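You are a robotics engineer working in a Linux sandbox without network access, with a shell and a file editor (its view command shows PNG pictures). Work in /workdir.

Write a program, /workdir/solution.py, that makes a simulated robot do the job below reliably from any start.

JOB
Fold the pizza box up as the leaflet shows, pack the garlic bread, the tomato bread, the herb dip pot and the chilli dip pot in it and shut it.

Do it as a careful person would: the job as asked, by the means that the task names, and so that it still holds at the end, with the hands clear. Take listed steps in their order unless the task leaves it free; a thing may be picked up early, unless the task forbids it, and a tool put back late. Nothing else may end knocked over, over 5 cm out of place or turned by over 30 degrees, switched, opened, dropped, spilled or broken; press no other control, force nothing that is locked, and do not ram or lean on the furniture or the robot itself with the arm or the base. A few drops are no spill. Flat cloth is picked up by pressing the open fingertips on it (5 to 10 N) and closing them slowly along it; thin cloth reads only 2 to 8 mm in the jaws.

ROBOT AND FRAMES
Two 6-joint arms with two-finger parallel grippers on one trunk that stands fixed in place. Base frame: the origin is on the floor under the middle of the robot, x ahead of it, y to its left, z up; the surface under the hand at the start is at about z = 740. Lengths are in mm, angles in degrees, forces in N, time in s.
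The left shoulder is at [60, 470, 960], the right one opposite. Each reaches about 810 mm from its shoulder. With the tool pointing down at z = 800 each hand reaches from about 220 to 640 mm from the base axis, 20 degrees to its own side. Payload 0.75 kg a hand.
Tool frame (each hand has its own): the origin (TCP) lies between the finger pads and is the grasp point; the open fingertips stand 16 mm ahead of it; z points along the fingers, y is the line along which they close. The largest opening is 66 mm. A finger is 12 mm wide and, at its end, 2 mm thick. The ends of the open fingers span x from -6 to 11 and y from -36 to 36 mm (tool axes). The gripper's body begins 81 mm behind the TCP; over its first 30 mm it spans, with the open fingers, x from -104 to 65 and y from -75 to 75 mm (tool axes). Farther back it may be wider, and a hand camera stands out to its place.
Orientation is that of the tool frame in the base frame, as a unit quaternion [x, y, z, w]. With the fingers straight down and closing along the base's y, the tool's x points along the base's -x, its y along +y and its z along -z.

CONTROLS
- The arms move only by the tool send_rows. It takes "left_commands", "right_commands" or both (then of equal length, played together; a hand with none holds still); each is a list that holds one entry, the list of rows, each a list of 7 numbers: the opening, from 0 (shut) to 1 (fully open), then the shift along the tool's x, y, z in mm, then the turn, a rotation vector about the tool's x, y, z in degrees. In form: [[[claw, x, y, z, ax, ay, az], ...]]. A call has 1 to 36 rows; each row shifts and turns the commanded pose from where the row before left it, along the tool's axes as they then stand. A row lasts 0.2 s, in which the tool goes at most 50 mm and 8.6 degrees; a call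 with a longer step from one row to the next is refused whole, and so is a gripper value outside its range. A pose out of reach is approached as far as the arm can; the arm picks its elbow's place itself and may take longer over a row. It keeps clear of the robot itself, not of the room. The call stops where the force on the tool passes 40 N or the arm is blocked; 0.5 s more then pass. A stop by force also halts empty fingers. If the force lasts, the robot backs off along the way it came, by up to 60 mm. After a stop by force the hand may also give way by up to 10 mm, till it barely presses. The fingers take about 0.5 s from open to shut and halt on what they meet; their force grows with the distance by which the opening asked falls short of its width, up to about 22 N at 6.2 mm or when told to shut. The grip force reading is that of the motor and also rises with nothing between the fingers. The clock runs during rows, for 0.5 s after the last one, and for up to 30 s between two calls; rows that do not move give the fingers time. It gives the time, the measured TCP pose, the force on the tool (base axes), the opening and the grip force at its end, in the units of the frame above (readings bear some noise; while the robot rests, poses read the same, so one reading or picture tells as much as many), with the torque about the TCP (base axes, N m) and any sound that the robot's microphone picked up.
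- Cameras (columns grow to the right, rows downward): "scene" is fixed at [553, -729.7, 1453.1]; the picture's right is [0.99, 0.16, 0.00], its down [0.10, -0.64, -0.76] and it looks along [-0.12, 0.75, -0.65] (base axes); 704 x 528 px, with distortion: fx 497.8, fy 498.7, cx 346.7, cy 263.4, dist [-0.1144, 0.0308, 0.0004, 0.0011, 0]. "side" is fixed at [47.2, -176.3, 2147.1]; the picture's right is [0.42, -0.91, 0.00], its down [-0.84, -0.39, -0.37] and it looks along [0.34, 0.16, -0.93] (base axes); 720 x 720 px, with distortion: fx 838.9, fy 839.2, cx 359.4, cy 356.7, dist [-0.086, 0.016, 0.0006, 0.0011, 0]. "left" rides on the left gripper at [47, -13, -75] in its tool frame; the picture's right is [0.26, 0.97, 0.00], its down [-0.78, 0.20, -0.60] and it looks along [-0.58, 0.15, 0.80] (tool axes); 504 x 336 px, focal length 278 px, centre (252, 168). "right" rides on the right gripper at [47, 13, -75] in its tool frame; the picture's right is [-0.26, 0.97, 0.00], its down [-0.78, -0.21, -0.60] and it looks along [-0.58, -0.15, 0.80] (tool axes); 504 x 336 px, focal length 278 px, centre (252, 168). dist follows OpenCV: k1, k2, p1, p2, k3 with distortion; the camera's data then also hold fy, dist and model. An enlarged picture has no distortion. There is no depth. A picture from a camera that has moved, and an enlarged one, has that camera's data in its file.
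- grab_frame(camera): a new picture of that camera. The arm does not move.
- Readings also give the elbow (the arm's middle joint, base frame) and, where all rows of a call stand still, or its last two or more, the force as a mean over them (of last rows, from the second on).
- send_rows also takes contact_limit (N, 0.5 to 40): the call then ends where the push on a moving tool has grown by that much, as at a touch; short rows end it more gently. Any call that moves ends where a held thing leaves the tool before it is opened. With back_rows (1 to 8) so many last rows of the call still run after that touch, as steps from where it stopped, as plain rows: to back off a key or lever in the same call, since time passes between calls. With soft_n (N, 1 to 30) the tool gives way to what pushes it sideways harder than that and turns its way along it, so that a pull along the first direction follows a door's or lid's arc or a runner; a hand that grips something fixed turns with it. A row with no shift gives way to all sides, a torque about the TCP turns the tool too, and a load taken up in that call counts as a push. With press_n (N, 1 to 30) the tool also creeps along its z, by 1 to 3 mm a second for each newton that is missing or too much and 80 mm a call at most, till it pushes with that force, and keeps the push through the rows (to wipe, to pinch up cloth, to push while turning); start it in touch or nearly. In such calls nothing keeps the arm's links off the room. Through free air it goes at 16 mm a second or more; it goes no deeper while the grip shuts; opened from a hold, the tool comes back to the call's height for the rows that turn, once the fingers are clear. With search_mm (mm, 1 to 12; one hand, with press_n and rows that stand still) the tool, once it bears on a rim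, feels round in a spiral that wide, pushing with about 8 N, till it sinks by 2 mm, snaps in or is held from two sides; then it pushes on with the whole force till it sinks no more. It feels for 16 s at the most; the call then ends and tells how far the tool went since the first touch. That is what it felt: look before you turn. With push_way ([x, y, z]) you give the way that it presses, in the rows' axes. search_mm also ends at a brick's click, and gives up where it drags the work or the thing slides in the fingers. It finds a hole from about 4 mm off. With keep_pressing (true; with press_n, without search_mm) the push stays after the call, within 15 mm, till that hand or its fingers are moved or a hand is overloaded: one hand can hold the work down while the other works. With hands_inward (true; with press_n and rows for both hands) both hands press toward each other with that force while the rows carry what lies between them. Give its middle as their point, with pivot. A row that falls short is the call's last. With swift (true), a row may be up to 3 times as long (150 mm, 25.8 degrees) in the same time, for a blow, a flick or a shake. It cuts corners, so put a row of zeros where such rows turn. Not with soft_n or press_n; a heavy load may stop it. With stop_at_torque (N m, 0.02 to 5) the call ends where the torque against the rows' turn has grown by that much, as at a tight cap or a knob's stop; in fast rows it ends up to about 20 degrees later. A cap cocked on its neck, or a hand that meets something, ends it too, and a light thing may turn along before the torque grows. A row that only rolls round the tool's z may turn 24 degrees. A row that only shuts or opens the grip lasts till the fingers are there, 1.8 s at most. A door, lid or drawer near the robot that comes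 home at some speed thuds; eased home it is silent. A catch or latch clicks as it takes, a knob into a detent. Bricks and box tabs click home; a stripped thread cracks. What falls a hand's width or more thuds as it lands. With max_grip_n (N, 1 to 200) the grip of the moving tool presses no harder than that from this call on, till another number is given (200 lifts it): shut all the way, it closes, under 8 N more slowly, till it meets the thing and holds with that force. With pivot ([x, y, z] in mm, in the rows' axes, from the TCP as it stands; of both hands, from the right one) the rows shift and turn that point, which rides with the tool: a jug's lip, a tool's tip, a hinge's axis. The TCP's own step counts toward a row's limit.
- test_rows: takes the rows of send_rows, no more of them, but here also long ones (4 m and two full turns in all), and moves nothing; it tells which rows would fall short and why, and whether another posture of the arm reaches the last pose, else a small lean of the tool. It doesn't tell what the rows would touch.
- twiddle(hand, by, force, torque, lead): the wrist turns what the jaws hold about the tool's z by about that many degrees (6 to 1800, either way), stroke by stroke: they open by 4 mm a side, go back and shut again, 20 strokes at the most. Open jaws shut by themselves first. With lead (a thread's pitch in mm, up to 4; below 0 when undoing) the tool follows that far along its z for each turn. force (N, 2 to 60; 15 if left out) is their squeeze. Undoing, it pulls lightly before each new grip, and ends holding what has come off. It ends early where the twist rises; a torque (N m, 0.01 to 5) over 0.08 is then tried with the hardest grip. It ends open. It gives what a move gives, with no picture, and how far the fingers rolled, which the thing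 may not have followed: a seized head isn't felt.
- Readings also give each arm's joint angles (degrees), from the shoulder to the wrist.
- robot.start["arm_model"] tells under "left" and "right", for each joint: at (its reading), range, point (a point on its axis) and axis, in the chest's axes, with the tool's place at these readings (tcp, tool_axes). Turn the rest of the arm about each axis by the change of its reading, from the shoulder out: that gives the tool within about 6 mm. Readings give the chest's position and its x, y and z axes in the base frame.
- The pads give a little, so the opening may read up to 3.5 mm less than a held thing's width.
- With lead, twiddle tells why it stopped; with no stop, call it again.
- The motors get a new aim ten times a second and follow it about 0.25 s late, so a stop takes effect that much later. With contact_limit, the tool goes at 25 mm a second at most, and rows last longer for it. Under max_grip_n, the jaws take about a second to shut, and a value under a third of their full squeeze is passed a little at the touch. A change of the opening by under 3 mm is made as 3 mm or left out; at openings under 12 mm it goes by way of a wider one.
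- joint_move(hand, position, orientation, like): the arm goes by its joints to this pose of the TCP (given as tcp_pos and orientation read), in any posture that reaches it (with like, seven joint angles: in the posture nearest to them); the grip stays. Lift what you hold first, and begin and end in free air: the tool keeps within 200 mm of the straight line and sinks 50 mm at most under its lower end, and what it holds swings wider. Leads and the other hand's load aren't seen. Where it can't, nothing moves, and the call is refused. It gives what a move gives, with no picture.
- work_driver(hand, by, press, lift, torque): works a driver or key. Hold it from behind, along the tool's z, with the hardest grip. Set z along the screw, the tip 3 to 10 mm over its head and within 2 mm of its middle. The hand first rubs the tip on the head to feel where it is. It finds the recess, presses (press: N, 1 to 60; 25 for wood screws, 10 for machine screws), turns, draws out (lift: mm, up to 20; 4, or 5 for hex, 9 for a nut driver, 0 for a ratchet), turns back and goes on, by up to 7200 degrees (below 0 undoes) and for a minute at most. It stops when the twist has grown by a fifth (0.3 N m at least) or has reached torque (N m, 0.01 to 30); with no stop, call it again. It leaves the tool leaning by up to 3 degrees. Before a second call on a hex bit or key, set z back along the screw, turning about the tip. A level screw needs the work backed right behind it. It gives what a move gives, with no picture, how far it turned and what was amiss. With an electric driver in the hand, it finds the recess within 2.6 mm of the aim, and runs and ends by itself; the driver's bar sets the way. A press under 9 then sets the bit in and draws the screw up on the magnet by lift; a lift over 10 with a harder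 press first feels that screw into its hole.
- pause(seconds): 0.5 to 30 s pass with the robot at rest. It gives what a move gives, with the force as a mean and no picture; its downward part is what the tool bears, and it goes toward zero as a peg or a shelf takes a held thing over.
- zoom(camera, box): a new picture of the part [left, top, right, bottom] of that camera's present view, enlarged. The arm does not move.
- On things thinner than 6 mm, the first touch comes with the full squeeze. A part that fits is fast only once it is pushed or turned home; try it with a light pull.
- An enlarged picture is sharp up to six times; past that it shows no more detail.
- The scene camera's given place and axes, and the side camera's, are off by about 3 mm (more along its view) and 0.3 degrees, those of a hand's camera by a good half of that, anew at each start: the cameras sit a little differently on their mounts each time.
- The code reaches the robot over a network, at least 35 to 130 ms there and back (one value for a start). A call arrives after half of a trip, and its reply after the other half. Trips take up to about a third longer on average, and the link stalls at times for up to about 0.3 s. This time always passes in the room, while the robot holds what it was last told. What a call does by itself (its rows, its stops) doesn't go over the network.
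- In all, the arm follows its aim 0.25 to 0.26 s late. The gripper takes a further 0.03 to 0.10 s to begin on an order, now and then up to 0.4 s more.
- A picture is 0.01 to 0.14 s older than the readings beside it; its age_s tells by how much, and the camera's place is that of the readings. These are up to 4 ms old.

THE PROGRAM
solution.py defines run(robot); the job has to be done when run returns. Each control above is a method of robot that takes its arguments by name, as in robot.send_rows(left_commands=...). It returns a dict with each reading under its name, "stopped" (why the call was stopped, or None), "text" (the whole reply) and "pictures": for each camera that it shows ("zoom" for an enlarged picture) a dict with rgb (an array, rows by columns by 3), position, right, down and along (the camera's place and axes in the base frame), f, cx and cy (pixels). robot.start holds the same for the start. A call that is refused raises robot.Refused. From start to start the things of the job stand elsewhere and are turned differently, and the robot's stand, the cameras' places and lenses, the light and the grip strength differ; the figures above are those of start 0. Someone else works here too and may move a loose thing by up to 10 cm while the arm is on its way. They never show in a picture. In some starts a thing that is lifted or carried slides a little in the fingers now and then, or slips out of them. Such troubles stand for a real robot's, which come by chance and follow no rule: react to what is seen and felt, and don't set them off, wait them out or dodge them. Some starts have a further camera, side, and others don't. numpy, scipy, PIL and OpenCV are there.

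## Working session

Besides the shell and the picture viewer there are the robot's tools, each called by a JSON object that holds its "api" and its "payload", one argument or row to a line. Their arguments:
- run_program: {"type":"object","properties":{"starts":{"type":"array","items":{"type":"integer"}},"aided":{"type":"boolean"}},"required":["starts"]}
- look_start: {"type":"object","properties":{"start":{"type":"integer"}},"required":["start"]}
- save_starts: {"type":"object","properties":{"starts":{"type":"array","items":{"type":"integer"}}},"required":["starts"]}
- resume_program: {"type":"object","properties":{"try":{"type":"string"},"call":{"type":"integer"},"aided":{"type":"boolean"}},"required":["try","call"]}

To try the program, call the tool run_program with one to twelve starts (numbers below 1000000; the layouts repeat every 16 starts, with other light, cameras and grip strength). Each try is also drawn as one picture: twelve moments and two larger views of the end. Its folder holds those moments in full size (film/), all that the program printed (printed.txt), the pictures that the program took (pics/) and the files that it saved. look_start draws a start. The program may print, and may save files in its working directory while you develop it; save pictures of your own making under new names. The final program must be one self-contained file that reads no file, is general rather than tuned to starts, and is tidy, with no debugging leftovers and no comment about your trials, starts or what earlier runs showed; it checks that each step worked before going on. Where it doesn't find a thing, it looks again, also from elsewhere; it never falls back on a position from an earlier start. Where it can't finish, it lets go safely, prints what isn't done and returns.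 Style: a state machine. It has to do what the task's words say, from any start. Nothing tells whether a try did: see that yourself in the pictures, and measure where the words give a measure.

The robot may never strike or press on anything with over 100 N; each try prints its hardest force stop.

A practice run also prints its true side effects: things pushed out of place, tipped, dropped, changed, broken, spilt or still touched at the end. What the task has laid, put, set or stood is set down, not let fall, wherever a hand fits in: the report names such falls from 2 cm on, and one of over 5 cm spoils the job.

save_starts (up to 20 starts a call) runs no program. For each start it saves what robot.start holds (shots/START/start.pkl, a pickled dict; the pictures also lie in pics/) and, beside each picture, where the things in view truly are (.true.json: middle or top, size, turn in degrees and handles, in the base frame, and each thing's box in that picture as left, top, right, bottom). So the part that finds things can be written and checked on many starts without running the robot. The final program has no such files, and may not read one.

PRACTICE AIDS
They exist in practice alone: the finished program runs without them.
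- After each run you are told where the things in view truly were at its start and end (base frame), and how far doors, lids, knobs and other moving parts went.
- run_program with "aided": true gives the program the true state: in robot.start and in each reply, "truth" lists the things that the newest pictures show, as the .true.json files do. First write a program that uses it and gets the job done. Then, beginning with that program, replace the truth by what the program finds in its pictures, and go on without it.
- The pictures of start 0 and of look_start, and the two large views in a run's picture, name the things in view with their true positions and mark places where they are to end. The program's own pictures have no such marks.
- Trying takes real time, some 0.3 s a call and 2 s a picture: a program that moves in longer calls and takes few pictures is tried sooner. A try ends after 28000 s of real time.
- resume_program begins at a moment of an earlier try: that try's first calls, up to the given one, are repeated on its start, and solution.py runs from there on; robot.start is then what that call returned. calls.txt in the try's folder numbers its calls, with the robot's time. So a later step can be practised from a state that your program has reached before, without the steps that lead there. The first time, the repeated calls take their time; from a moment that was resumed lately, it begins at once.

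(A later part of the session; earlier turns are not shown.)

```bash
cd /workdir && cat src/m_job.py
```

```text
# ------------------------------------------------------------------- the job

# The hand's turn about the vertical, its pitch and roll, and the camera's distance from the blank.
CALIBRATION_VIEWS = [(-135, 30, 0, 330), (-95, 15, 25, 290), (-60, 25, -15, 340), (-10, 0, 0, 280),
                     (0, 25, 20, 330), (50, 15, -25, 280), (95, 25, 10, 340), (135, 35, -10, 300)]
# The turn of the hand's heading, the camera's distance, how far from a thing's last place it seeks, and the least match.
SEEKING_VIEWS = [(0, 300, 130, 0.7), (60, 380, 130, 0.6), (-60, 380, 130, 0.5), (0, 480, 260, 0.45)]
WALLS = ("near wall", "far wall")
EARS = ("near front ear", "far front ear", "near back ear", "far back ear")
# The states in their order, each with what it achieves and how often it may be entered.
STATES = {"survey": ("finding the blank", 4), "find_things": ("finding the breads and pots", 3),
          "raise_walls": ("raising the side walls", 40), "fold_ears": ("folding the ears in", 10),
          "raise_front": ("raising the front wall", 16), "lock_front": ("locking the inner wall", 9),
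          "raise_lid": ("raising back wall and lid", 12), "fold_wings": ("folding wings and flap", 44),
          "lift_lid_off": ("lifting the lid off the table", 6), "pack": ("packing", 16),
          "draw_out": ("drawing a thing within reach", 4),
          "swing_lid": ("bringing the lid over", 6), "shut": ("shutting the lid", 12),
          "firm_up": ("pressing the tabs home once more", 6), "check": ("the last check", 6)}


def around(p, along, lean, cant=0, gap=OPEN):
    """The fingers on both sides of a thing that stands at p. They lean along it, and are canted across it."""
    R = turn(along, cant) @ axes(along, lean * along)
    return At(p + (5 + 20 * abs(sin(cant))) * Z + corner_lift(R) + 8 * R[:, 2] * [1, 1, 0], R, gap)


class Job(Folder):
    """The states. Each makes one move, sees how it went and returns the next state."""

    def __init__(self, robot):
        super().__init__(robot)
        self.views = []
        self.packed = {}
        self.carrying = None

    def calibration_shots(self, arm):
        shots, obstacles = [], (None, self.other_balls(arm))
        for spin, pitch, roll, distance in CALIBRATION_VIEWS:
            R = turn(Z, (spin - 42) * arm.side) @ axes(X) @ turn(Y, pitch) @ turn(X, roll * arm.side)
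            sight = R @ unit(vec(-0.45, 0.15 * arm.side, 0.8))
            p = self.box.P(0, 70 if arm is self.left else -170, 0) - distance * sight + R @ vec(-47, 0, 91)
            p = vec(min(p[0], 520), p[1], max(p[2], TABLE + 110))
            for _ in range(20):
                q = arm.solve(p, R)
                if q is not None and q[2] > 0.6 and self.clearance(arm, q, OPEN, obstacles) > 15:
                    self.swing(arm, At(p, R, OPEN))
                    shots.append(arm.shot())
                    break
                p = p + 20 * unit(vec(330, 200 * arm.side, TABLE + 220) - p)
        self.park(arm)
        return shots

    def another_side(self, search):
        """A turn for the views of a search, so that each new attempt looks from elsewhere."""
        self.tries[search] += 1
        return turn(Z, (-35, 0, 35)[self.tries[search] % 3])

    def survey(self):
        """Finds the blank, and learns from pictures of it where the hands truly are."""
        for arm in self.rig.arms:
            arm.resync()
        self.rig.play({arm: arm.sweep(arm.aim, self.home_joints(arm), OPEN) for arm in self.rig.arms})
        views, aside = [self.scene_view()], self.another_side("blank")
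        for arm in self.rig.arms:
            self.face(arm, vec(430, 60 + 60 * arm.side, TABLE), aside @ (-arm.side * Y), 420)
            views.append(arm.view())
            views[-1].doubt = vec(20, 20, 10)
            self.park(arm)
        self.box = search_blank(views)
        seen = track(views[:1], self.box, 15, {})
        if seen.count > 100:
            self.box = seen.box
        DEBUG_SURVEY(self, seen)
        self.views = []
        for arm in self.rig.arms:
            shots = self.calibration_shots(arm)
            if arm.calibrate(shots, self.box) < 5:
                raise Trouble(f"the pictures of the {arm.name} hand do not agree on the blank")
            self.views += [arm.in_room(*shot) for shot in shots]
        x = fit_camera(views[0], self.box, self.box.origin, (10, 6, 4, 3), (6, 0.5))[0]
        self.scene = self.scene.moved(x, self.box.origin)
        self.views.append(views[0].moved(x, self.box.origin))
        before = self.box
        self.inspect(self.left, 15)
        if np.abs(self.box.points() - before.points()).max() > 5:
            raise Trouble("the blank has been moved")
        return "find_things"

    def find_things(self):
        """Looks over both ends of the table for the breads, the pots and what stands in the way."""
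        aside = self.another_side("things")
        for arm, y in ((self.left, 420), (self.right, -270)):
            for x, spin in ((400, 70), (520, 0), (560, -50)):
                self.face(arm, vec(x, y, TABLE), aside @ turn(Z, spin * arm.side) @ X, 380)
                self.views.append(arm.view())
            self.park(arm)
        found = search_things(self.views, self.box)
        self.room.things = {thing.name: thing for thing in found if thing.score > 0.5}
        for view in self.views:
            self.room.carve(view, self.box)
        self.room.build()
        DEBUG_ROOM(self, found)
        if len(self.room.things) < len(THINGS):
            raise Trouble("not all breads and pots are to be seen")
        self.views = []
        return "raise_walls"

    def has_ears_in(self):
        return self.box[EARS[-1]] > 45

    def low_wall(self):
        """A side wall that is not upright enough. The more often it has been worked, the less is asked of it."""
        eared = self.has_ears_in()
        return next((name for name in WALLS if self.box[name] < 86 - 2.5 * self.tries[name, eared]), None)

    def raise_walls(self):
        """Leaflet, step 2. The walls give way as the ears are folded, and are then set upright again."""
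        name, eared = self.low_wall(), self.has_ears_in()
        if name is None:
            return "raise_front" if eared else "fold_ears"
        if self.box[name] < 15:
            self.pry(self.left, name, "floor between the walls")
        elif self.box[name] < 42:
            self.bend(self.left, name, 15 if self.box[name] < 30 else 30, 2, 55)
        elif eared:
            self.tries[name, eared] += 1
            self.bend(self.left, name, 12, 4, 88)
        else:
            self.press_over(self.left, name, 152, "floor between the walls")
            self.unsure.update({ear: (-14, 10) for ear in EARS if PANELS[ear][0] == name})
            self.tries[name, eared] += 1
        self.inspect(self.left, 25)
        return "raise_walls"

    def fold_ears(self):
        """Leaflet, step 3."""
        name = next((name for name in EARS if self.box[name] < 62), None)
        if name is None:
            return "raise_walls"
        try:
            self.arrange([self.ear_move(self.left, name)[0]], 72, "lid's end")
            arm, hold = self.left, "lid's end"
        except NoRoom:
            arm, hold = self.right, "front"
        self.turn_ear(arm, name, hold)
        self.inspect(arm, 10, (0, -20, 10))
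        return "fold_ears"

    def raise_front(self):
        """Leaflet, step 4."""
        if self.box["front wall"] > 32:
            return "lock_front"
        if self.box.slope("inner wall") < 11:
            self.pry(self.left, "inner wall", "floor from behind")
            self.unsure.update({"inner wall": (7, 7), "wall top": (9, 6)})
            self.inspect(self.left)
        else:
            self.lift_front()
            self.inspect(self.left)
            # From the front its three creases are hard to tell apart, so the next look measures them again.
            self.unsure.update({"front wall": (self.box["front wall"], 6), "wall top": (14, 4), "inner wall": (6, 4)})
        return "raise_front"

    def is_locked(self):
        """Only its tabs keep the front wall upright with the inner wall turned down."""
        return self.box["front wall"] > 75 and (self.rig.clicks > 0 or self.box.slope("inner wall") > 245)

    def lock_front(self):
        """Leaflet, step 5."""
        if not self.is_locked():
            if min(self.box[name] for name in WALLS) < 80 and self.low_wall():
                return "raise_walls"
            self.roll_front()
            self.press_tabs_home()
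            self.inspect(self.left)
            return "lock_front"
        self.box, self.locked = self.box.folded(LOCKED_WALL), True
        self.seat_inner_wall(self.prepare(self.seating_move(), inset=80))
        return "raise_lid"

    def raise_lid(self):
        """Leaflet, step 6."""
        if self.box["flap"] < 15:
            self.pry(self.right, "flap", "lid" if self.box.slope("lid") > 4 else "floor from the front")
            if self.holding == "lid":
                self.release()
            self.inspect(self.right)
            return "raise_lid"
        self.lift_lid()
        self.inspect(self.right, 15)
        return "fold_wings"

    def fold_wings(self):
        """Leaflet, step 7."""
        name = next((name for name, least in LID_EDGES.items() if self.box[name] < least), None)
        if name is None:
            return "lift_lid_off"
        if self.box[name] < 15:
            self.pry(self.right, name, "lid")
        elif name == "flap":
            self.bend(self.right, name, 36, 8, 73, "lid", 22)
        elif self.box[name] < 45:
            self.bend(self.right, name, 30, 0, 58, "lid", 22)
        else:
            # The near wing is held down longer, as it gives way again when the lid is lifted by it.
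            self.press_over(self.right, name, 160 if self.box[name] < 75 else 168, "lid", 8 if name == "near wing" else 0.7)
        self.inspect(self.right)
        return "fold_wings"

    def lift_lid_off(self):
        """Leaves the lid standing off the table, ready to be shut."""
        self.release()
        self.park(self.left)
        self.inspect(self.right, 15)
        if self.box.slope("lid") > 10:
            return "pack"
        self.prop_lid("floor between the things" if self.packed else "floor from the front")
        return "lift_lid_off"

    def packing_move(self, arm, name):
        """Taking a thing from where it was last seen and setting it in its place."""
        thing, (size, slot) = self.room.things[name], THINGS[name]
        # In the box, fingers that lean farther would bear on the front wall or bend an ear back.
        most = 34 if thing.is_bread else 26

        def way(posture, box):
            yaw, cant, lean, s = posture
            now, put_lean = self.room.things[name], np.clip(lean, -most, most)
            along = turn(Z, yaw + (now.yaw if now.is_bread else 0)) @ X
            pick = around(now.p + self.floor_under(now, box) * Z, along, lean, cant)
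            put = around(box.P(*slot, CARD + 0.5 + 0.4 * size[0] * abs(sin(lean - put_lean))), s * box.V, put_lean, gap=60)
            watch = pick._replace(p=pick.p + 40 * Z - 40 * pick.R[:, 2] - 35 * along)
            berth = -8 if self.floor_under(now, box) else 4 if now.is_bread else 14
            return [put._replace(berth=-8), put._replace(p=put.p + 70 * Z), pick._replace(berth=berth), watch._replace(berth=berth)]

        grips = product((0, 180), (0, 5, -5, 10, -10)) if thing.is_bread else product(range(0, 360, 30), [0])
        return Move(arm, [(0.5 * abs(lean) + 1.4 * abs(cant), (yaw, cant, lean, s)) for yaw, cant in grips
                          for lean in (0, 10, -10, 18, -18, 26, -26, 34, -34, 42, -42) for s in (1, -1)], way, 0, name)

    @staticmethod
    def floor_under(thing, box):
        return CARD if np.abs((thing.p - box.origin) @ box.B).max() < 90 else 0

    def find_thing(self, views, name, reach, least=0.45):
        """Looks for a thing near where it was. Returns how far from there it is seen: infinite if it is not."""
        others = [thing for thing in {**self.room.things, **self.packed}.values() if thing.name != name]
        before = self.room.things[name]
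        seen = search_thing(views, self.box, name, before.p, reach, others)
        DEBUG_THING(self, seen)
        if seen.score < least or self.room.is_solid(seen.p + 10 * Z):
            return np.inf
        self.room.things[name] = seen._replace(yaw=before.yaw + (seen.yaw - before.yaw + 90) % 180 - 90)
        return np.linalg.norm(seen.p - before.p)

    def seek(self, arm, name):
        """Looks for a thing from one side after another, till the pictures together show it clearly."""
        place, views = self.room.things[name].p, []
        for spin, distance, reach, least in SEEKING_VIEWS:
            self.face(arm, place, turn(Z, spin) @ unit((place - arm.shoulder) * [1, 1, 0]), distance)
            views.append(arm.view())
            if self.find_thing(views, name, reach, least) < np.inf:
                return
        raise Trouble(f"the {name} is nowhere to be seen")

    def close_in(self, arm, name, way):
        """Brings the fingers right over a thing, looking till two looks agree. Tells whether they did."""
        self.swing(arm, way()[3])
        if self.find_thing([arm.view()], name, 30) > 20:
            return False
        for _ in range(3):
            pick = way()[2]
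            arm.move(pick._replace(p=pick.p + 27 * Z))
            arm.settle()
            shift = self.find_thing([arm.view()], name, 24, 0.25)
            if not 4 < shift < 15:
                return shift <= 4
        return False

    @staticmethod
    def take(arm, thing):
        """Shuts the fingers on a thing, too gently to dent bread, and returns its width."""
        arm.grip(0, 3, max_grip_n=4 if thing.is_bread else 12)
        DEBUG_W(arm, True)
        if not 34 < arm.width() < 58:
            raise Trouble(f"the fingers have missed the {thing.name}")
        return arm.width()

    def next_to_pack(self):
        """The name of the thing whose turn it is, and the arm on its side of the table."""
        name = next(name for name in THINGS if name not in self.packed)
        return name, self.left if self.room.things[name].is_bread else self.right

    def pack(self):
        """Sets the next thing in the box."""
        if len(self.packed) == len(THINGS):
            return "swing_lid"
        name, arm = self.next_to_pack()
        self.release()
        self.park(self.other(arm))
        self.seek(arm, name)
        thing, move = self.room.things[name], self.packing_move(arm, name)
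        try:
            self.arrange([move], 95)
        except NoRoom:
            return "draw_out"
        self.park(self.other(arm))
        posture = self.posture_for(move)
        if not self.close_in(arm, name, lambda: move.way(posture, self.box)):
            return "pack"
        pick = move.way(posture, self.box)[2]
        arm.move(pick._replace(p=pick.p + 20 * Z), pick, step=6)
        width = self.take(arm, thing)
        # The hand may have nudged the box on its way down.
        with suppress(Trouble):
            self.inspect(self.other(arm), 25)
        self.park(self.other(arm))
        put, over_put, _, _ = move.way(posture, self.box)
        self.carrying = arm, self.room.things.pop(name), pick
        arm.move(At(pick.p + 30 * Z), step=10, max_grip_n=5.5 if thing.is_bread else 14)
        self.swing(arm, over_put._replace(gap=None), 75)
        arm.move(At(put.p + 15 * Z), step=12)
        arm.settle()
        arm.move(At(put.p), step=4)
        self.carrying = None
        self.room.things[name] = Thing(name, *self.box.P(*THINGS[name][1], 0)[:2], self.box.yaw + 90, 1)
        DEBUG_W(arm, True)
        arm.grip(width + 10, 3)
        arm.move(At(over_put.p), max_grip_n=200)
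        self.face(arm, self.box.P(*THINGS[name][1], 20), -arm.side * self.box.V, 260)
        self.look(arm, 10)
        if self.find_thing([arm.view()], name, 30) < 20 and self.leaves_room_for_flap(self.room.things[name]):
            self.packed[name] = self.room.things.pop(name)
        return "pack"

    def way_out(self, arm, thing):
        """A shift over the table that brings a thing into the open and nearer to the arm."""
        def ease(shift):
            ring = thing.ring(10) + shift
            room = min(self.room.clearance(ring, 0, thing.name), cdist(ring, self.box.surface()).min(),
                       ring[:, 0].min() - self.room.edge, 70)
            return room - 0.7 * max(np.linalg.norm((thing.p + shift - arm.shoulder)[:2]) - 650, 0)

        return max((turn(Z, angle) @ (70 * X) for angle in range(0, 360, 10)), key=lambda shift: ease(shift / 2) + ease(shift))

    @staticmethod
    def drawing_move(arm, thing, shift):
        """Shifting a thing between fingers that may lean steeply and stop short of its middle."""
        def way(posture, box):
            yaw, cant, lean, short = posture
            along = turn(Z, yaw) @ X
            start = around(thing.p + short * (np.sign(lean) * along + 0.4 * Z), along, lean, cant)
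            return [start._replace(p=start.p + offset) for offset in (0, 45 * Z, shift)]

        grips = product((thing.yaw, thing.yaw + 180), (0, 7, -7, 14, -14)) if thing.is_bread else product(range(0, 360, 10), [0])
        return Move(arm, [(0.15 * lean + abs(cant) + short / 2, (yaw, cant, s * lean, short)) for yaw, cant in grips
                          for lean in (0, 20, 35, 45, 50, 54) for s in (1, -1)
                          for short in (0, 6, 12, 17) if lean > 40 or not short], way, 0, thing.name)

    def draw_out(self):
        """Draws a thing that lies too far off or in a corner to where it can be picked up."""
        name, arm = self.next_to_pack()
        self.seek(arm, name)
        thing = self.room.things[name]
        if self.floor_under(thing, self.box):
            raise Trouble(f"the {name} cannot be got at in the box")
        shift = self.way_out(arm, thing)
        move = self.drawing_move(arm, thing, shift)
        start, over, end = move.way(self.posture_for(move), self.box)
        self.swing(arm, over)
        arm.move(At(start.p + 24 * Z), step=8)
        arm.settle()
        arm.move(start, step=5)
        self.take(arm, thing)
        self.room.things[name] = thing._replace(x=thing.x + shift[0], y=thing.y + shift[1])
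        arm.move(At(end.p), step=5)
        DEBUG_W(arm, True)
        arm.let_go(16)
        arm.leave()
        return "pack"

    def leaves_room_for_flap(self, thing):
        return ((thing.ring(0) - self.box.origin) @ self.box.V).max() < 83

    def put_back(self):
        """Sets a thing that is still in the fingers down where it was taken from."""
        (arm, thing, pick), self.carrying = self.carrying, None
        if arm.width() < 30:
            self.room.things[thing.name] = thing._replace(x=arm.pose()[0][0], y=arm.pose()[0][1])
            return
        with suppress(Trouble, self.rig.robot.Refused):
            self.swing(arm, pick._replace(p=pick.p + 30 * Z, gap=None), 75)
            arm.move(At(pick.p), step=5)
        self.room.things[thing.name] = thing

    def swing_lid(self):
        """Leaflet, step 8, till the lid stands ajar."""
        if self.box.slope("lid") >= 135:
            self.back_up_lid()
        elif min(self.box["near wing"], self.box["far wing"]) < (86 if self.tries["lid"] else 75):
            return "fold_wings"
        else:
            self.tries["lid"] += 1
            self.bring_lid_over()
        return "shut"

    def is_shut(self):
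        """The lid springs open unless wings and flap are inside."""
        return self.box.slope("lid") > 171

    def shut(self):
        """The rest of step 8."""
        if self.is_parked(self.right):
            return "firm_up" if self.is_shut() else "swing_lid"
        self.press_lid_shut()
        self.park(self.right)
        self.inspect(self.left, 20)
        return "shut"

    def firm_up(self):
        """Each pinch of the front wall has worked the tabs up a little, so they are pressed home once more."""
        self.seat_inner_wall(self.hover(self.seating_move()))
        return "check"

    def check(self):
        """Sees from the other side that the lid stays shut with the hands clear."""
        self.park(self.left)
        self.rig.wait(5)
        self.unsure.update({"back wall": (self.box["back wall"], 5), "lid": (self.box["lid"], 12)})
        self.inspect(self.right, 15, (0, 0, 40))
        self.park(self.right)
        return "done" if self.is_shut() else "swing_lid"

    def recover(self):
        """Lets go, draws the hands clear and sees how the box now stands."""
        if self.carrying:
            self.put_back()
        self.back_off()
        if self.room.edge is not None:
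            self.find_box_again()

    def give_up(self, state):
        for step in (self.back_off, lambda: self.park(self.left), lambda: self.park(self.right)):
            with suppress(Trouble, self.rig.robot.Refused):
                step()
        names = list(STATES)
        print("Not done:", ", ".join(STATES[name][0] for name in names[names.index(state):]))


def run(robot):
    job, state, entered = Job(robot), "survey", Counter()
    state = DEBUG_START(job)
    while state != "done":
        entered[state] += 1
        if entered[state] > STATES[state][1]:
            return job.give_up(state)
        DEBUG_STATE(job, state)
        try:
            state = getattr(job, state)()
        except (Trouble, robot.Refused, ValueError) as trouble:
            print(f"While {STATES[state][0]}: {trouble}")
            DEBUG_TROUBLE(job)
            try:
                job.recover()
            except (Trouble, robot.Refused, ValueError) as trouble:
                print(f"While drawing back: {trouble}")
    print("The box is folded, packed and shut.")
```

```bash
cd /workdir && cat src/f_work.py
```

```text
# ------------------------------------------------- planning, looking and holding

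# A move that one arm may make in several postures. `options` lists (cost, posture), `way(posture, box)`
# gives its stations in the room, and the balls from index `shun` on have to keep clear of the box.
Move = namedtuple("Move", "arm options way shun but", defaults=(FINGERS, None))
Choice = namedtuple("Choice", "score room posture balls")
Hold = namedtuple("Hold", "hand spot gap force options")
NO_CHOICE = Choice(-np.inf, -1, None, None)
TOUCHING = len(RADII) - 1
# The share of the way by which dragged card stays behind the fingers.
SLIP = 0.12
# The least that the jaws read with both layers of the front wall between them.
DOUBLE_WALL = 7


def across(out, leans=(0, 8, 16, 24, 32)):
    """Postures that close along `out`, with the wrist leaning to either side."""
    return [(0.6 * abs(lean), turn(out, lean) @ axes(s * cross(out, Z)))
            for s in (1, -1) for lean in sorted({*leans, *(-x for x in leans)})]


def from_behind(tilts):
    """Postures that lean over the lid, and toward the near wall by one of the tilts."""
    return [(0.3 * tilt, turn(Y, -tilt) @ axes(-Y, -lean * Y)) for lean in (25, 32, 39) for tilt in tilts]


def on_box(arm, options, way, shun=FINGERS):
    """A move whose stations are given in the box's frame."""
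    return Move(arm, options, lambda posture, box: box.place(way(posture)), shun)


def corner_lift(R):
    """How much higher than its lowest corner the middle of a leaning fingertip is."""
    return 5.5 * abs(R[2, 0]) * Z


HOLDS = {
    "lid's end": Hold("right", vec(0, -300, 3), 50, 20, [(0.3 * lean + 6 * (s > 0), axes(s * Y, -lean * Y))
                                                         for s in (1, -1) for lean in (10, 20, 30)]),
    "front": Hold("left", vec(0, 170, 3), 50, 20, [(0, axes(s * Y, 15 * Y)) for s in (1, -1)]),
    "floor from behind": Hold("right", vec(0, -55, 2), 12, 18, from_behind((0, 10, 20))),
    "floor between the walls": Hold("right", vec(0, -55, 2), 12, 18, from_behind((0, 10))),
    "floor from the front": Hold("left", vec(0, -60, 3.5), 0, 20, [(c, turn(X, -38) @ R) for c, R in across(Y, (0, 8))]),
    "floor between the things": Hold("left", vec(0, -25, 3.5), 0, 24, [(0, turn(X, -20) @ R) for _, R in across(Y, (0, 8))]),
    "lid": Hold("left", vec(0, -155, 0), 10, 18, [(0.3 * abs(lean - 40), axes(-Y, lean * Y)) for lean in (35, 40, 45)]),
}


def as_held(box, hold):
    return box.folded({"back wall": 0, "lid": 0}) if hold == "lid" else box


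class Worker:
    """What the robot knows of box and room, and the moves that all steps of the job share."""

    def __init__(self, robot):
        self.rig = Rig(robot)
        self.left, self.right = self.rig.arms
        self.scene = View(robot.start["pictures"]["scene"])
        self.room = Room()
        self.box = None
        self.unsure = {}
        self.tries = Counter()
        self.holding = None
        self.locked = self.just_found = False

    def other(self, arm):
        return self.right if arm is self.left else self.left

    def go(self, arm, *way, **options):
        arm.move(*self.box.place(way), **options)

    # Planning

    def other_balls(self, arm):
        other = self.other(arm)
        return other.balls(other.aim, other.gap)

    def clearance(self, arm, q, gap, obstacles, shun=0, but=None, berth=0):
        """The least distance of an arm from table, room, box and other arm."""
        balls, (surface, others) = arm.balls(q, gap), obstacles
        least = min(self.room.clearance(balls, RADII, but), (balls[:, 2] - RADII - TABLE)[FINGERS:].min())
        if surface is not None:
            least = min(least, (cdist(balls[shun:], surface).min(1) - RADII[shun:]).min() - berth)
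        if others is not None:
            least = min(least, (cdist(balls, others) - RADII - RADII[:, None]).min())
        return least

    def choose(self, move, box, others, least=0):
        """The posture that leaves the most room, in the joints and around the arm, for its cost."""
        best, obstacles = NO_CHOICE, (box and box.surface(), others)
        for cost, posture in sorted(move.options, key=lambda option: option[0]):
            q, room = None, 22
            for station in move.way(posture, box):
                if room <= max(best.score + cost, least):
                    break
                q = move.arm.solve(station.p, station.R, q, rounds=2)
                if q is None:
                    room = least
                    break
                lead = q if station.push is None else q + give_way(move.arm.shoulder, q, station.push)
                room = min(room, np.degrees(min((lead - LOW).min(), (HIGH - lead).min(), min(q[4], lead[4]) - 0.09, 0.8 * (q[2] - 0.4))))
                gap = OPEN if station.gap is None else station.gap
                room = min(room, self.clearance(move.arm, q, gap, obstacles, move.shun, move.but, station.berth) + 3,
                           move.arm.off_the_trunk(lead, gap))
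            if room > max(best.score + cost, least):
                best = Choice(room - cost, room, posture, move.arm.balls(q, gap))
        return best

    def posture_for(self, move):
        """The posture for a move that is due now. If need be, it uses up some of the margins."""
        for least in (0, -3):
            choice = self.choose(move, self.box, self.other_balls(move.arm), least)
            if choice is not NO_CHOICE:
                DEBUG(*(["   posture", move.arm.name, round(choice.room), round(choice.room - choice.score)] if choice.room < 12 else []))
                return choice.posture
        raise Trouble(f"the {move.arm.name} arm has no room for its move")

    def swing(self, arm, goal, lowest=85):
        """Goes up, across and down to a station in the room, high enough to clear everything."""
        if not arm.push.any() and arm.is_astray():
            DEBUG("   astray", arm.name, arm.pose()[0] - arm.aimed()[0])
            arm.resync()
        obstacles, best = (self.box and self.box.surface(), self.other_balls(arm)), (np.inf, None, None)
        gap = arm.gap if goal.gap is None else goal.gap
        widths = [gap] if goal.gap is not None else [0, arm.width()]
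        for via, height in product(range(3), range(lowest, 300, 45)):
            ends = [self.above(arm, *arm.aimed(), height, arm.aim), self.above(arm, goal.p, goal.R, height, None)]
            if ends[0] is None or ends[1] is None:
                continue
            detours = [], [self.home_joints(arm)], [q - vec(0, 0.35, 0, 0, 0, 0) for _, q in ends]
            stops = [ends[0][1], *detours[via], ends[1][1]]
            way = stops[:1] + [q for a, b in zip(stops, stops[1:]) for q, _, _ in arm.sweep(a, b, gap, 1.3)]
            rooms = vec(*(min(arm.pose_at(q)[0][2] - TABLE - 25, *(self.clearance(arm, q, w, obstacles) for w in widths))
                          for q in way))
            steps = np.arange(len(way))
            lack = (np.minimum(np.minimum(rooms[0] + 3 * steps, rooms[-1] + 3 * steps[::-1]), 14) - rooms).max()
            if lack < best[0]:
                best = (lack, ends[0][0], stops)
            if lack < 1:
                break
        lack, top, stops = best
        DEBUG(*(["   swing", arm.name, "lacks", lack] if lack > 4 else []))
        if lack > 17:
            raise Trouble(f"the {arm.name} arm has no free way to {np.round(goal.p)}")
        path = arm.line([At(top, push=NO_PUSH)])
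        for a, b in zip([path[-1][0], *stops[1:]], stops[1:]):
            path += arm.sweep(a, b, gap)
        arm.trim = np.zeros(6)
        self.rig.play({arm: path + arm.line([At(goal.p)], start=path[-1])})

    @staticmethod
    def above(arm, p, R, height, like):
        """A place that the arm can reach at that height, over p if it can, and its joints there."""
        p = vec(p[0], p[1], max(p[2], TABLE + height))
        for back in range(0, 61, 12):
            place = p + back * unit((arm.shoulder - p) * [1, 1, 0])
            q = arm.solve(place, R, like)
            if q is not None and (q[2] > 0.35 or like is not None):
                return place, q
        return None

    @staticmethod
    def home_joints(arm):
        return arm.solve(vec(310, 440 * arm.side, TABLE + 260), axes(X))

    def is_parked(self, arm):
        return np.abs(arm.aim - self.home_joints(arm)).max() < 0.05

    def park(self, arm):
        if not self.is_parked(arm):
            self.swing(arm, At(*arm.pose_at(self.home_joints(arm)), OPEN), 130)

    def arrange(self, moves, inset, hold=None):
        """Moves the box, if need be, to where the moves can be made, `inset` from the table's edge or more."""
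        def rate(box):
            choices = [self.choose(self.hold_move(hold), box, None)] if hold else []
            for move in moves:
                if not any(choice is NO_CHOICE for choice in choices):
                    beside = hold and move.arm.name != HOLDS[hold].hand
                    choices.append(self.choose(move, as_held(box, hold), choices[0].balls if beside else None))
            spare = np.clip(self.room.clearance(box.surface()), 0, 40)
            return (min(spare / 2, *(min(c.room, c.score / 2 + 2) for c in choices)),
                    math.sqrt(spare) + sum(math.sqrt(14 * np.clip(c.room, 0, 14)) - 0.3 * (c.room - c.score) for c in choices))

        nearest = self.room.edge + inset
        for attempt in range(3):
            here = self.box
            room, score = rate(here) if here.origin[0] > nearest - 6 and abs(here.yaw) < 7 else (-1, -np.inf)
            if room > (5 if attempt == 0 else 2):
                return
            places = [here.at(x, y, 0) for x in max(nearest + 4, 375) + vec(0, 12, 25, 45) for y in range(50, 250, 15)]
            rated = [(rate(box)[1] - 0.02 * np.linalg.norm(box.origin - here.origin), box)
                     for box in places if self.can_slide(box)]
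            gain, goal = max(rated + [(score + 3, here)], key=lambda pair: pair[0])
            if gain == -np.inf:
                raise NoRoom("there is no place for the box that suits the next move")
            if goal is here:
                return
            self.slide_box(goal)

    def can_slide(self, goal):
        """Whether the box, on its way there, keeps clear of what else is on the table."""
        rooms = [self.room.clearance(Box(self.box.state + t * (goal.state - self.box.state)).surface())
                 for t in (0, 0.33, 0.67, 1)]
        return min(rooms[1:3]) > min(rooms[0] - 2, 5) and rooms[3] > 8

    def slide_box(self, goal):
        """Takes the locked box along by its front wall. Before that it is dragged, by both hands if it has to turn."""
        DEBUG("slide", self.box.state[:3], "to", goal.state[:3])
        spots = {self.left: vec(0, 93, 27) if self.locked else vec(0, 30, CARD)}
        if not self.locked and abs(self.box.yaw - goal.yaw) > 4:
            spots[self.right] = vec(0, -250, CARD)
        self.release()
        self.park(self.right)
        ways, beyond = {}, Box(goal.state + (0 if self.locked else SLIP) * (goal.state - self.box.state))
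        for arm, spot in spots.items():
            def way(R, box):
                return [b.place([At(spot + corner_lift(R), R, 30 if self.locked else 50)])[0] for b in (box, beyond)]

            R = self.hover(Move(arm, across(Y) if self.locked else across(X) + across(Y), way))
            ways[arm] = start, end = way(R, self.box)
            if self.locked:
                arm.move(start)
                self.pinch(arm, "the front wall", DOUBLE_WALL)
            else:
                arm.move(At(start.p + 6 * Z), start._replace(step=3), At(push=-10 * Z))
        rows = 6 + int(max(np.linalg.norm(end.p - start.p) for start, end in ways.values()) / 7)
        self.rig.play({arm: arm.line([At(end.p, end.R, push=arm.push + (2 if self.locked else 5) * unit(end.p - start.p),
                                         rows=rows), At(rows=2)]) for arm, (start, end) in ways.items()})
        self.box = self.box.at(*goal.state[:3])
        if self.locked:
            # A pinch works the inner wall up a little, and a push takes it down again.
            self.left.move(At(push=-15 * Z, rows=3), At(rows=2))
        for arm, (start, _) in ways.items():
            arm.leave(start.gap)
        self.park(self.right)
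        self.inspect(self.left, 25)

    # Looking

    def look(self, arm, leeway=4):
        """Brings the box up to date from a picture of a hand's camera."""
        seen = track([arm.view()], self.box, leeway, self.unsure, self.locked)
        DEBUG_LOOK(self, arm, seen, leeway)
        if seen.count / max(seen.share, 0.01) < 15 and leeway < 10:
            return
        trusted, self.just_found = self.just_found and leeway < 10, False
        if seen.share >= 0.6:
            self.box, self.unsure = seen.box, {}
        elif not trusted:
            raise Trouble("the box does not look as expected")

    def face(self, arm, target, heading, distance=290):
        """Brings a hand's camera to look down at a place in the room, along a level heading if it can."""
        def way(posture, box):
            spin, lean, farther = posture
            R = axes(turn(Z, spin) @ heading, lean * unit((arm.shoulder - target) * [1, 1, 0]))
            sight = R @ unit(vec(-0.5, 0.1 * arm.side, 0.85))
            return [At(target - (distance + farther) * sight + R @ vec(-44, 13 * arm.side, 89), R, OPEN)]

        move = Move(arm, [(abs(spin) / 5 + lean / 3 + farther / 10, (spin, lean, farther)) for lean in (0, 15, 30)
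                          for spin in (0, 25, -25, 50, -50, 90, -90) for farther in (0, 60, 120)], way, 0)
        self.swing(arm, way(self.posture_for(move), self.box)[0])

    def inspect(self, arm, leeway=10, target=None):
        """Looks at the box from its own end of the table."""
        target = target or ((0, 80, 10) if arm is self.left else (0, -240, 10))
        self.face(arm, self.box.P(*target), -arm.side * self.box.V, 290 if arm is self.left else 320)
        self.look(arm, leeway)

    def scene_view(self):
        view = self.rig.view("scene")
        view.doubt = vec(3, 3, 3)
        return view.placed(self.scene.p, self.scene.R)

    def find_box_again(self):
        """Looks for the box with both hands and the scene camera, doubting the creases last worked on."""
        self.park(self.left)
        self.park(self.right)
        views = [self.scene_view()]
        for arm, v in ((self.left, 40), (self.right, -150)):
            self.face(arm, self.box.P(0, v, 0), -arm.side * self.box.V, 400)
            views.append(arm.view())
            self.park(arm)
        doubted = {name: (angle, max(spread, 15)) for name, (angle, spread) in self.unsure.items()}
        seen = track(views, self.box, 25, doubted, self.locked)
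        if seen.share < 0.8:
            doubted = {**{name: (self.box[name], 15) for name in NAMES if self.box[name]}, **doubted}
            seen = max(seen, track(views, search_near(views, seen.box), 20, doubted, self.locked), key=lambda s: s.count)
        DEBUG_LOOK(self, None, seen, 25, views)
        self.box, self.unsure, self.just_found = seen.box, {}, seen.share > 0.8

    # Holding and getting ready

    def pinch(self, arm, what, least=0.8, **options):
        arm.grip(0, max_grip_n=200, **options)
        DEBUG("   pinch", what, arm.width())
        if arm.width() < least:
            raise Trouble(f"the {arm.name} hand has missed {what}")

    def hold_move(self, name):
        hold = HOLDS[name]
        return on_box(getattr(self.rig, hold.hand), hold.options, lambda R: [
            At(hold.spot + corner_lift(R) + up * Z, R, hold.gap) for up in (70, 0)])

    def hold(self, name):
        """Has one hand press a part of the box on the table."""
        self.release()
        move = self.hold_move(name)
        over, down = move.way(self.posture_for(move), self.box)
        self.swing(move.arm, over)
        self.holding = name
        move.arm.move(At(down.p + 5 * Z), down._replace(step=3), At(push=-HOLDS[name].force * Z))
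        if name == "lid":
            self.box, self.unsure["base"] = as_held(self.box, name), (6, 8)

    def release(self):
        if self.holding:
            name, self.holding = self.holding, None
            if name == "lid":
                self.box = self.box.folded({"base": 0})
                self.unsure.pop("base", None)
                self.unsure.update({"back wall": (15, 12), "lid": (-2, 6)})
            getattr(self.rig, HOLDS[name].hand).leave(up=75)

    def hover(self, move, up=60):
        """Chooses a posture, goes over the move's first station and looks. Returns the posture."""
        posture = self.posture_for(move)
        first = move.way(posture, self.box)[0]
        self.swing(move.arm, first._replace(p=first.p + up * Z, gap=OPEN))
        self.look(move.arm, 10 if self.unsure else 4)
        first = move.way(posture, self.box)[0]
        move.arm.move(At(first.p + up * Z, first.R, first.gap))
        return posture

    def prepare(self, move, hold=None, inset=95, also=(), up=60):
        """Gets box and other hand ready for a move, and hovers over its first station."""
        self.arrange([move, *also], inset, hold)
        held = hold and hold == self.holding and self.other(move.arm).push.any()
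        if not held or self.choose(move, self.box, self.other_balls(move.arm)).room < 8:
            self.release()
            self.park(move.arm if hold else self.other(move.arm))
            if hold:
                self.hold(hold)
        return self.hover(move, up)

    def back_off(self):
        """After trouble: lets go of the box and draws both hands clear."""
        for arm in self.rig.arms:
            p, R = arm.aimed()
            if not self.is_parked(arm):
                arm.let_go(16)
                clear = self.above(arm, p - 45 * R[:, 2], R, 0, arm.aim)
                if clear:
                    arm.move(At(clear[0]), step=10)
        self.release()
```

```bash
cd /workdir && cat src/b_cam.py && cat dev/dev.py && ls runs/156_start285/pics | head -80 && cat runs/156_start285/calls.txt | head -60; nproc
```

```text
# ------------------------------------------------------------------- cameras

# The logarithms of the blue table's red and blue over its green.
TABLE_CHROMA = vec(-0.235, 0.215)


def colour_gain(rgb):
    """What undoes a camera's colour cast. The table is the bluest large surface in its picture."""
    some = cv2.blur(np.asarray(rgb, np.float32), (5, 5)).reshape(-1, 3) + 1
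    some = some[(some.max(1) > 70) & (some.max(1) < 250)]
    chroma = np.log(some[:, ::2] / some[:, 1:2])
    blueness = chroma[:, 1] - chroma[:, 0]
    table = blueness >= np.percentile(blueness, 96)
    for _ in range(4):
        table = np.abs(blueness - np.median(blueness[table])) < 0.15
    return np.exp(np.insert(TABLE_CHROMA - np.median(chroma[table], 0), 1, 0)).astype(np.float32)


class View:
    """A picture, what its colours tell, and the camera that took it."""

    def __init__(self, picture, gain=1):
        self.rgb = np.asarray(picture["rgb"])
        self.p = np.array(picture["position"], float)
        self.R = np.column_stack([picture["right"], picture["down"], picture["along"]])
        self.f = vec(picture["f"], picture.get("fy", picture["f"]))
        self.c = vec(picture["cx"], picture["cy"])
        self.dist = np.array(picture["dist"], float) if "dist" in picture else None
        self.size = vec(*self.rgb.shape[1::-1])
        self.doubt = vec(1.5, 1.5, 1.5)
        self.smooth = gain * cv2.GaussianBlur(self.rgb.astype(np.float32), (0, 0), 0.7)
        bright = self.smooth.sum(-1)
        self.light = np.log(bright + 40)
        self.warm = self.smooth[..., 0] - self.smooth[..., 2]
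        tint = self.warm / (bright + 60)
        robot = ((self.smooth.max(-1) < 75) & (np.abs(self.warm) < 16)).astype(np.uint8)
        self.hidden = cv2.dilate(cv2.erode(robot, np.ones((5, 5))), np.ones((11, 11)))
        self.card = np.clip((tint - 0.06) / 0.04, 0, 1)
        self.table = np.clip((-tint - 0.05) / 0.04, 0, 1) * (self.smooth[..., 2] > self.smooth[..., 1])
        evidence = (1.25 * self.card - 0.75 * self.table - 0.25) * (1 - self.hidden)
        self.evidence = cv2.resize(evidence.astype(np.float32), None, fx=0.5, fy=0.5, interpolation=cv2.INTER_AREA)

    def placed(self, p, R):
        other = object.__new__(View)
        other.__dict__.update(self.__dict__, p=p, R=R)
        return other

    def moved(self, x, about):
        """The view from a camera that is shifted by x[:3] and turned by x[3:] about a point."""
        R = from_rotvec(x[3:])
        return self.placed(about + R @ (self.p - about) + x[:3], R @ self.R)

    def depth(self, P):
        return (P - self.p) @ self.R[:, 2]

    def project(self, P):
        d = (P - self.p) @ self.R
        a = d[..., :2] / np.maximum(d[..., 2:], 1e-3)
        if self.dist is not None:
            k1, k2, p1, p2, k3 = self.dist
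            x, y = np.clip(a[..., 0], -1.5, 1.5), np.clip(a[..., 1], -1.5, 1.5)
            r = x * x + y * y
            s = 1 + k1 * r + k2 * r * r + k3 * r**3
            a = np.stack([x * s + 2 * p1 * x * y + p2 * (r + 2 * x * x),
                          y * s + p1 * (r + 2 * y * y) + 2 * p2 * x * y], -1)
        return self.c + self.f * a

    def normals(self, P, along, out):
        """Pixels of edge points, and the picture's unit vectors across the edge, to the side `out`."""
        q = self.project(P)
        n = (self.project(P + along) - q)[:, ::-1] * [1, -1]
        n /= np.maximum(np.linalg.norm(n, axis=1), 1e-9)[:, None]
        return q, n * np.where(((self.project(P + out) - q) * n).sum(1) < 0, -1, 1)[:, None]

    def mask(self, polygons, scale=1.0):
        """The pixels that some flat polygons cover."""
        mask = np.zeros((self.size[::-1] * scale).round().astype(int), np.uint8)
        for P in polygons:
            d = self.depth(P) - 20
            if d.min() < 0:
                ahead = []
                for a, b, da, db in zip(P, np.roll(P, -1, 0), d, np.roll(d, -1)):
                    ahead += [a] * int(da > 0) + [a + (b - a) * da / (da - db + 1e-9)] * int(da * db < 0)
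                P = np.array(ahead)
            if len(P):
                cv2.fillPoly(mask, [((self.project(P) * scale - 0.5) * 16).astype(np.int32)], 1, shift=4)
        return mask

    def from_above(self, image, corner, shape, mm, z):
        """An image as it lies on a level plane, zero where unseen. Index i runs along x, j along y."""
        i, j = np.indices(shape)
        q = self.project(np.stack([corner[0] + mm * i, corner[1] + mm * j, np.full(shape, z)], -1)) - 0.5
        return cv2.remap(image.astype(np.float32), np.clip(q, -9, 9999).astype(np.float32), None, cv2.INTER_LINEAR)


def sample(image, pixels, order=1, outside=np.nan):
    return map_coordinates(image, [pixels[..., 1] - 0.5, pixels[..., 0] - 0.5], order=order, cval=outside)


def falls(image, hidden, q, n, reach):
    """Offsets along the normals, and how steeply the image falls at each."""
    s = np.arange(-reach - 1.5, reach + 1.6, 0.5)
    line = q[:, None] + s[None, :, None] * n[:, None]
    profile = sample(image, line)
    return s[2:-2], np.nan_to_num(profile[:, :-4] - profile[:, 4:]) * (sample(hidden, line[:, 2:-2], 0, 1) == 0)


def steepest(s, fall, least):
    """The offset of the steepest near fall along each normal, and which of them are clear edges."""
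    k = np.clip(np.argmax(fall * np.exp(-(s / s[-1])**2 / 2), 1), 1, len(s) - 2)
    a, b, c = (fall[np.arange(len(k)), k + i] for i in (-1, 0, 1))
    offset = s[k] + 0.25 * np.clip((a - c) / np.minimum(a - 2 * b + c, -1e-6), -2, 2)
    return offset, (b > least) & (a > 0) & (c > 0)



# development helpers, appended after the src modules
import pickle, os, time, glob, sys, types, traceback
np.set_printoptions(precision=1, suppress=True, linewidth=200)
DEV = dict(stop=None, resume=None, max_trouble=3, until=None)
class _Halt(BaseException): pass
import builtins
_log = open('log.txt', 'w')
def print(*a, **k):
    s = ' '.join(map(str, a)); _log.write(s + '\n'); _log.flush()
    if s.startswith(('While', 'Not done', 'The box', 'HALT')): builtins.print(s[:200])
def DEBUG(*a):
    if a: print(*a)
_call = Rig.call
_seen = Counter()
def _logged(self, control, **kw):
    self.n = n = getattr(self, 'n', 0) + 1
    try: r = _call(self, control, **kw)
    except Stopped as e:
        print('  STOP', n, control, str(e)[:250].replace('(the readings are from after the stop); the commanded pose is now the measured one', '')); raise
    except self.robot.Refused as e:
        self.n -= 1; print('  REFUSED', n, control, str(e)[:150]); raise
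    if r.get('pictures') and 'truth' in r: self.tr = {t['name']: t for t in r['truth']}
    if r.get('stopped'): print('  STOP', self.n, r['stopped'][:150])
    for l in r['text'].split('\n'):
        if l.strip() and not l.startswith(('left_', 'right_', 'time_s', 'chest', 'stops so far', 'left joints', 'right joints')) and control not in ('grab_frame', 'zoom'):
            key = ''.join(c for c in l if not c.isdigit())[:25]
            _seen[key] += 1
            if _seen[key] < 6 or 'heard' in l: print('  >>', self.n, l[:220])
    return r
Rig.call = _logged
SHORT = {'base': 'tip', 'near wall': 'nW', 'far wall': 'fW', 'near front ear': 'nFE', 'far front ear': 'fFE', 'near back ear': 'nBE', 'far back ear': 'fBE', 'front wall': 'FW', 'wall top': 'WT', 'inner wall': 'IW', 'back wall': 'BW', 'lid': 'lid', 'near wing': 'nWg', 'far wing': 'fWg', 'flap': 'flap'}
def _true(rig):
    T = getattr(rig, 'tr', {}); out = {}
    for name in NAMES:
        k = 'pizza box ' + name.replace('near wall', 'right side').replace('far wall', 'left side').replace('near', 'right').replace('far', 'left').replace('wing', 'lid wing').replace('flap', 'lid flap')
        if k in T and 'now' in T[k]: out[name] = T[k]['now']
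    b = T.get('pizza box')
    if b: out['base'] = b['tilt']; out['pose'] = vec(*b['centre'][:2], b['yaw'] % 360 - 180)
    return out
def _plain(v): return dict(rgb=v.rgb, p=v.p, R=v.R, f=v.f, c=v.c, dist=v.dist, doubt=v.doubt, gain=v.gain)
_vinit = View.__init__
def _vi(self, picture, gain=1): _vinit(self, picture, gain); self.gain = gain
View.__init__ = _vi
_view = Arm.view
def _keep(self):
    self.last = _view(self); return self.last
Arm.view = _keep
def DEBUG_LOOK(job, arm, seen, leeway, views=None):
    T = _true(job.rig); b = seen.box; n = job.rig.n
    pickle.dump(dict(views=[_plain(v) for v in views or [arm.last]], before=job.box.state, leeway=leeway, unsure=job.unsure, after=b.state, true=T), open(f'look_{n:04d}.pkl', 'wb'))
    show = [k for k in NAMES if k in job.unsure or (k in T and abs(T[k] - b[k]) > (12 if 'ear' in k else 5) and not (job.locked and k in ('wall top', 'inner wall')))]
    print(f"  look {n} {arm.name[0] if arm else '*'} {seen.share:.2f}/{seen.count}", b.state[:3], 'err', (b.state[:3] - T['pose']) if 'pose' in T else '',
          ' '.join(f"{SHORT[k]} {b[k]:.0f}" + (f"/{T[k]:.0f}" if k in T else '') for k in show))
_w = []
def DEBUG_W(arm, end=False):
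    _w.append(round(arm.width(), 1))
    if end: print('   w', *_w); _w.clear()
def DEBUG_MISS(job, arm): print('   miss', (arm.pose()[0] - arm.aimed()[0]) @ job.box.B, 'F', arm.read('contact_force') @ job.box.B)
def snap(job, P, half=170, cam='side'):
    rig = job.rig; v = View(DEV['pics0'][cam]); q = v.project(np.array(P, float)); w, h = v.size
    r = half * v.f[0] / np.linalg.norm(P - v.p)
    return rig.call('zoom', camera=cam, box=[int(max(0, q[0] - r * w / h)), int(max(0, q[1] - r)), int(min(w, q[0] + r * w / h)), int(min(h, q[1] + r))])
def DEBUG_SNAP(job, tag):
    if not hasattr(job.rig, 'tr'): return
    T = {}
    for cam in ('side', 'scene'): snap(job, job.box.P(0, -50, 80), 190, cam); T.update(_true(job.rig))
    print('  snap', job.rig.n, tag, T.get('pose'), ' '.join(f"{SHORT[k]} {T[k]:.0f}" for k in NAMES if k in T and 'ear' not in k))
def tell(job, tag, arm=None, at=(0, 60, 30), half=150, cams=('side',)):
    T = {}
    for cam in cams: snap(job, job.box.P(*at), half, cam); T.update(_true(job.rig))
    s = f"{job.rig.n} {tag} {T.get('pose')} " + ' '.join(f"{SHORT[k]} {T[k]:.0f}" for k in NAMES if k in T and abs(T[k]) > 0.6)
    if arm: s += f" | p{(arm.pose()[0] - job.box.origin) @ job.box.B} d{(arm.pose()[0] - arm.aimed()[0]) @ job.box.B} w{arm.width()} F{(arm.read('contact_force') @ job.box.B).round()}"
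    print(s)
def DEBUG_TELL(job, *a, **k):
    if hasattr(job.rig, 'tr'): tell(job, *a, **k)
def DEBUG_SURVEY(job, seen): print('survey', job.box.state[:3], seen.share, seen.count, _true(job.rig).get('pose'))
def DEBUG_ROOM(job, found):
    print('edge', job.room.edge, *[f"{t.name[:4]} {t.x:.0f},{t.y:.0f},{t.yaw:.0f} s{t.score:.2f};" for t in found])
    pickle.dump(([_plain(v) for v in job.views], job.box.state), open('survey.pkl', 'wb'))
    h = (job.room.distance < 0).sum(2); cv2.imwrite('room.png', cv2.resize(cv2.applyColorMap((h * 6).astype(np.uint8), cv2.COLORMAP_JET)[::-1, ::-1], None, fx=4, fy=4, interpolation=0))
def DEBUG_THING(job, t):
    T = getattr(job.rig, 'tr', {}).get(t.name)
    pickle.dump(dict(views=[_plain(a.last) for a in job.rig.arms if getattr(a, "last", None)], box=job.box.state, seen=tuple(t), true=T), open(f'thing_{job.rig.n:04d}.pkl', 'wb'))
    print(f"  thing {job.rig.n} {t.name[:4]} {t.x:.0f},{t.y:.0f},{t.yaw:.0f} s{t.score:.2f}", T and (T['centre'], T['yaw'], T['tilt']))
def _reg():
    m = types.ModuleType('devmod'); sys.modules['devmod'] = m
    for k, v in list(globals().items()):
        if isinstance(v, type) and v.__module__ in (__name__, 'devmod', 'builtins') and k in ('Job', 'Folder', 'Worker', 'Rig', 'Arm', 'View', 'Box', 'Room', 'Thing'): v.__module__ = 'devmod'; setattr(m, k, v)
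def DEBUG_START(job):
    DEV['t0'] = time.time(); DEV['troubles'] = 0
    if DEV['resume']:
        _reg(); robot = DEV['robot']
        if isinstance(DEV['resume'], list):
            def far(c):
                r = pickle.load(open(glob.glob(f'/workdir/runs/{c[0]}/state_{c[1]}.pkl')[0], 'rb'))[0].rig.reading
                return abs(r['time_s'] - robot.start['time_s']) + sum(np.abs(np.subtract(r[k], robot.start[k])).sum() for k in ('left_tcp_pos', 'right_tcp_pos'))
            DEV['resume'] = min(DEV['resume'], key=far)
        run, n = DEV['resume']; print('resume', run, n)
        old, state, DEV['pics0'] = pickle.load(open(glob.glob(f'/workdir/runs/{run}/state_{n}.pkl')[0], 'rb'))
        job.just_found = False; job.__dict__.update(old.__dict__); job.rig.robot, job.rig.reading = robot, robot.start
        if not hasattr(job.rig, 'gains'): job.rig.gains = {c: colour_gain(cv2.imread(glob.glob(f'/workdir/runs/{run}')[0] + f'/pics/000_{c}.png')[..., ::-1]) for c in ('left', 'right', 'scene')}
        r = Room(); job.room.x, job.room.y, job.room.z = r.x, r.y, r.z
        if 'pre' in DEV: DEV['pre'](job)
        if 'exp' in DEV: DEV['exp'](job); raise _Halt
        return state
    DEV['pics0'] = {k: v for k, v in job.rig.robot.start['pictures'].items() if k in ('side', 'scene')}
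    return 'survey'
def DEBUG_STATE(job, state):
    rig = job.rig; n = getattr(rig, 'n', 0)
    if n and state != 'find_things':
        _reg(); robot, rig.robot = rig.robot, None
        keep = [a.__dict__.pop('last', None) for a in rig.arms]; big = {k: job.room.__dict__.pop(k) for k in 'xyz'}
        job.room.distance = job.room.distance.astype(np.float32); sc = job.scene; job.scene = sc.placed(sc.p, sc.R)
        for k in ('rgb', 'smooth', 'light', 'warm', 'hidden', 'card', 'table', 'evidence'): job.scene.__dict__.pop(k, None)
        pickle.dump((job, state, DEV['pics0']), open(f'state_{n}.pkl', 'wb')); rig.robot = robot; job.room.__dict__.update(big)
        for a, k in zip(rig.arms, keep): a.last = k
    print(f"== {state} @{n} t={rig.reading['time_s']:.0f} real={time.time() - DEV['t0']:.0f}", flush=True)
    if state == DEV['until']:
        if 'then' in DEV: DEV['then'](job)
        raise _Halt
def DEBUG_TROUBLE(job):
    print('   at', ' < '.join(f.name for f in traceback.extract_tb(sys.exc_info()[2])[:0:-1]))
    try: DEBUG_SNAP(job, 'trouble')
    except Exception as e: print(e)
    DEV['troubles'] += 1
    if DEV['troubles'] > DEV['max_trouble']: raise _Halt
_run = run
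def run(robot):
    DEV['robot'] = robot
    if DEV.get('auto') and robot.start['time_s'] < 1: DEV['resume'] = None
    if DEV['resume']: Job.__init__ = lambda self, robot: None
    try: _run(robot)
    except _Halt: print('HALT')
    except Exception: print(traceback.format_exc()); raise
000_left.json
000_left.png
000_right.json
000_right.png
000_scene.json
000_scene.png
000_side.json
000_side.png
004_scene.json
004_scene.png
006_left.json
006_left.png
010_right.json
010_right.png
015_left.json
015_left.png
017_left.json
017_left.png
020_left.json
020_left.png
022_left.json
022_left.png
025_left.json
025_left.png
027_left.json
027_left.png
030_left.json
030_left.png
032_left.json
032_left.png
037_right.json
037_right.png
039_right.json
039_right.png
042_right.json
042_right.png
044_right.json
044_right.png
047_right.json
047_right.png
049_right.json
049_right.png
052_right.json
052_right.png
054_right.json
054_right.png
059_left.json
059_left.png
062_left.json
062_left.png
064_left.json
064_left.png
067_left.json
067_left.png
071_right.json
071_right.png
073_right.json
073_right.png
076_right.json
076_right.png
078_scene.json
078_scene.png
080_left.json
080_left.png
084_right.json
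084_right.png
086_scene.json
086_scene.png
088_left.json
088_left.png
092_right.json
092_right.png
094_scene.json
094_scene.png
096_left.json
096_left.png
100_right.json
100_right.png
102_scene.json
102_scene.png
1 1.1 s joint_move
2 1.9 s joint_move
3 4.9 s send_rows
4 5.0 s grab_frame
5 8.9 s send_rows
6 9.0 s grab_frame
7 12.8 s send_rows
8 16.6 s send_rows
9 16.8 s grab_frame
10 20.6 s send_rows
11 27.7 s send_rows
12 27.8 s grab_frame
13 30.9 s send_rows
14 31.0 s grab_frame
15 33.6 s send_rows
16 33.7 s grab_frame
17 36.8 s send_rows
18 36.9 s grab_frame
19 39.3 s send_rows
20 39.4 s grab_frame
21 42.3 s send_rows
22 42.4 s grab_frame
23 45.6 s send_rows
24 45.7 s grab_frame
25 48.4 s send_rows
26 48.5 s grab_frame
27 52.5 s send_rows
28 59.8 s send_rows
29 59.9 s grab_frame
30 63.0 s send_rows
31 63.1 s grab_frame
32 65.7 s send_rows
33 65.8 s grab_frame
34 68.9 s send_rows
35 69.0 s grab_frame
36 71.4 s send_rows
37 71.6 s grab_frame
38 74.4 s send_rows
39 74.5 s grab_frame
40 77.8 s send_rows
41 77.9 s grab_frame
42 80.3 s send_rows
43 80.4 s grab_frame
44 84.7 s send_rows
45 90.5 s send_rows
46 90.7 s grab_frame
47 97.5 s send_rows
48 97.7 s grab_frame
49 101.1 s send_rows
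50 101.2 s grab_frame
51 104.0 s send_rows
52 104.1 s grab_frame
53 107.0 s send_rows
54 110.5 s send_rows
55 110.6 s grab_frame
56 114.0 s send_rows
57 114.2 s grab_frame
58 117.0 s send_rows
59 117.2 s grab_frame
60 120.0 s send_rows
2
```

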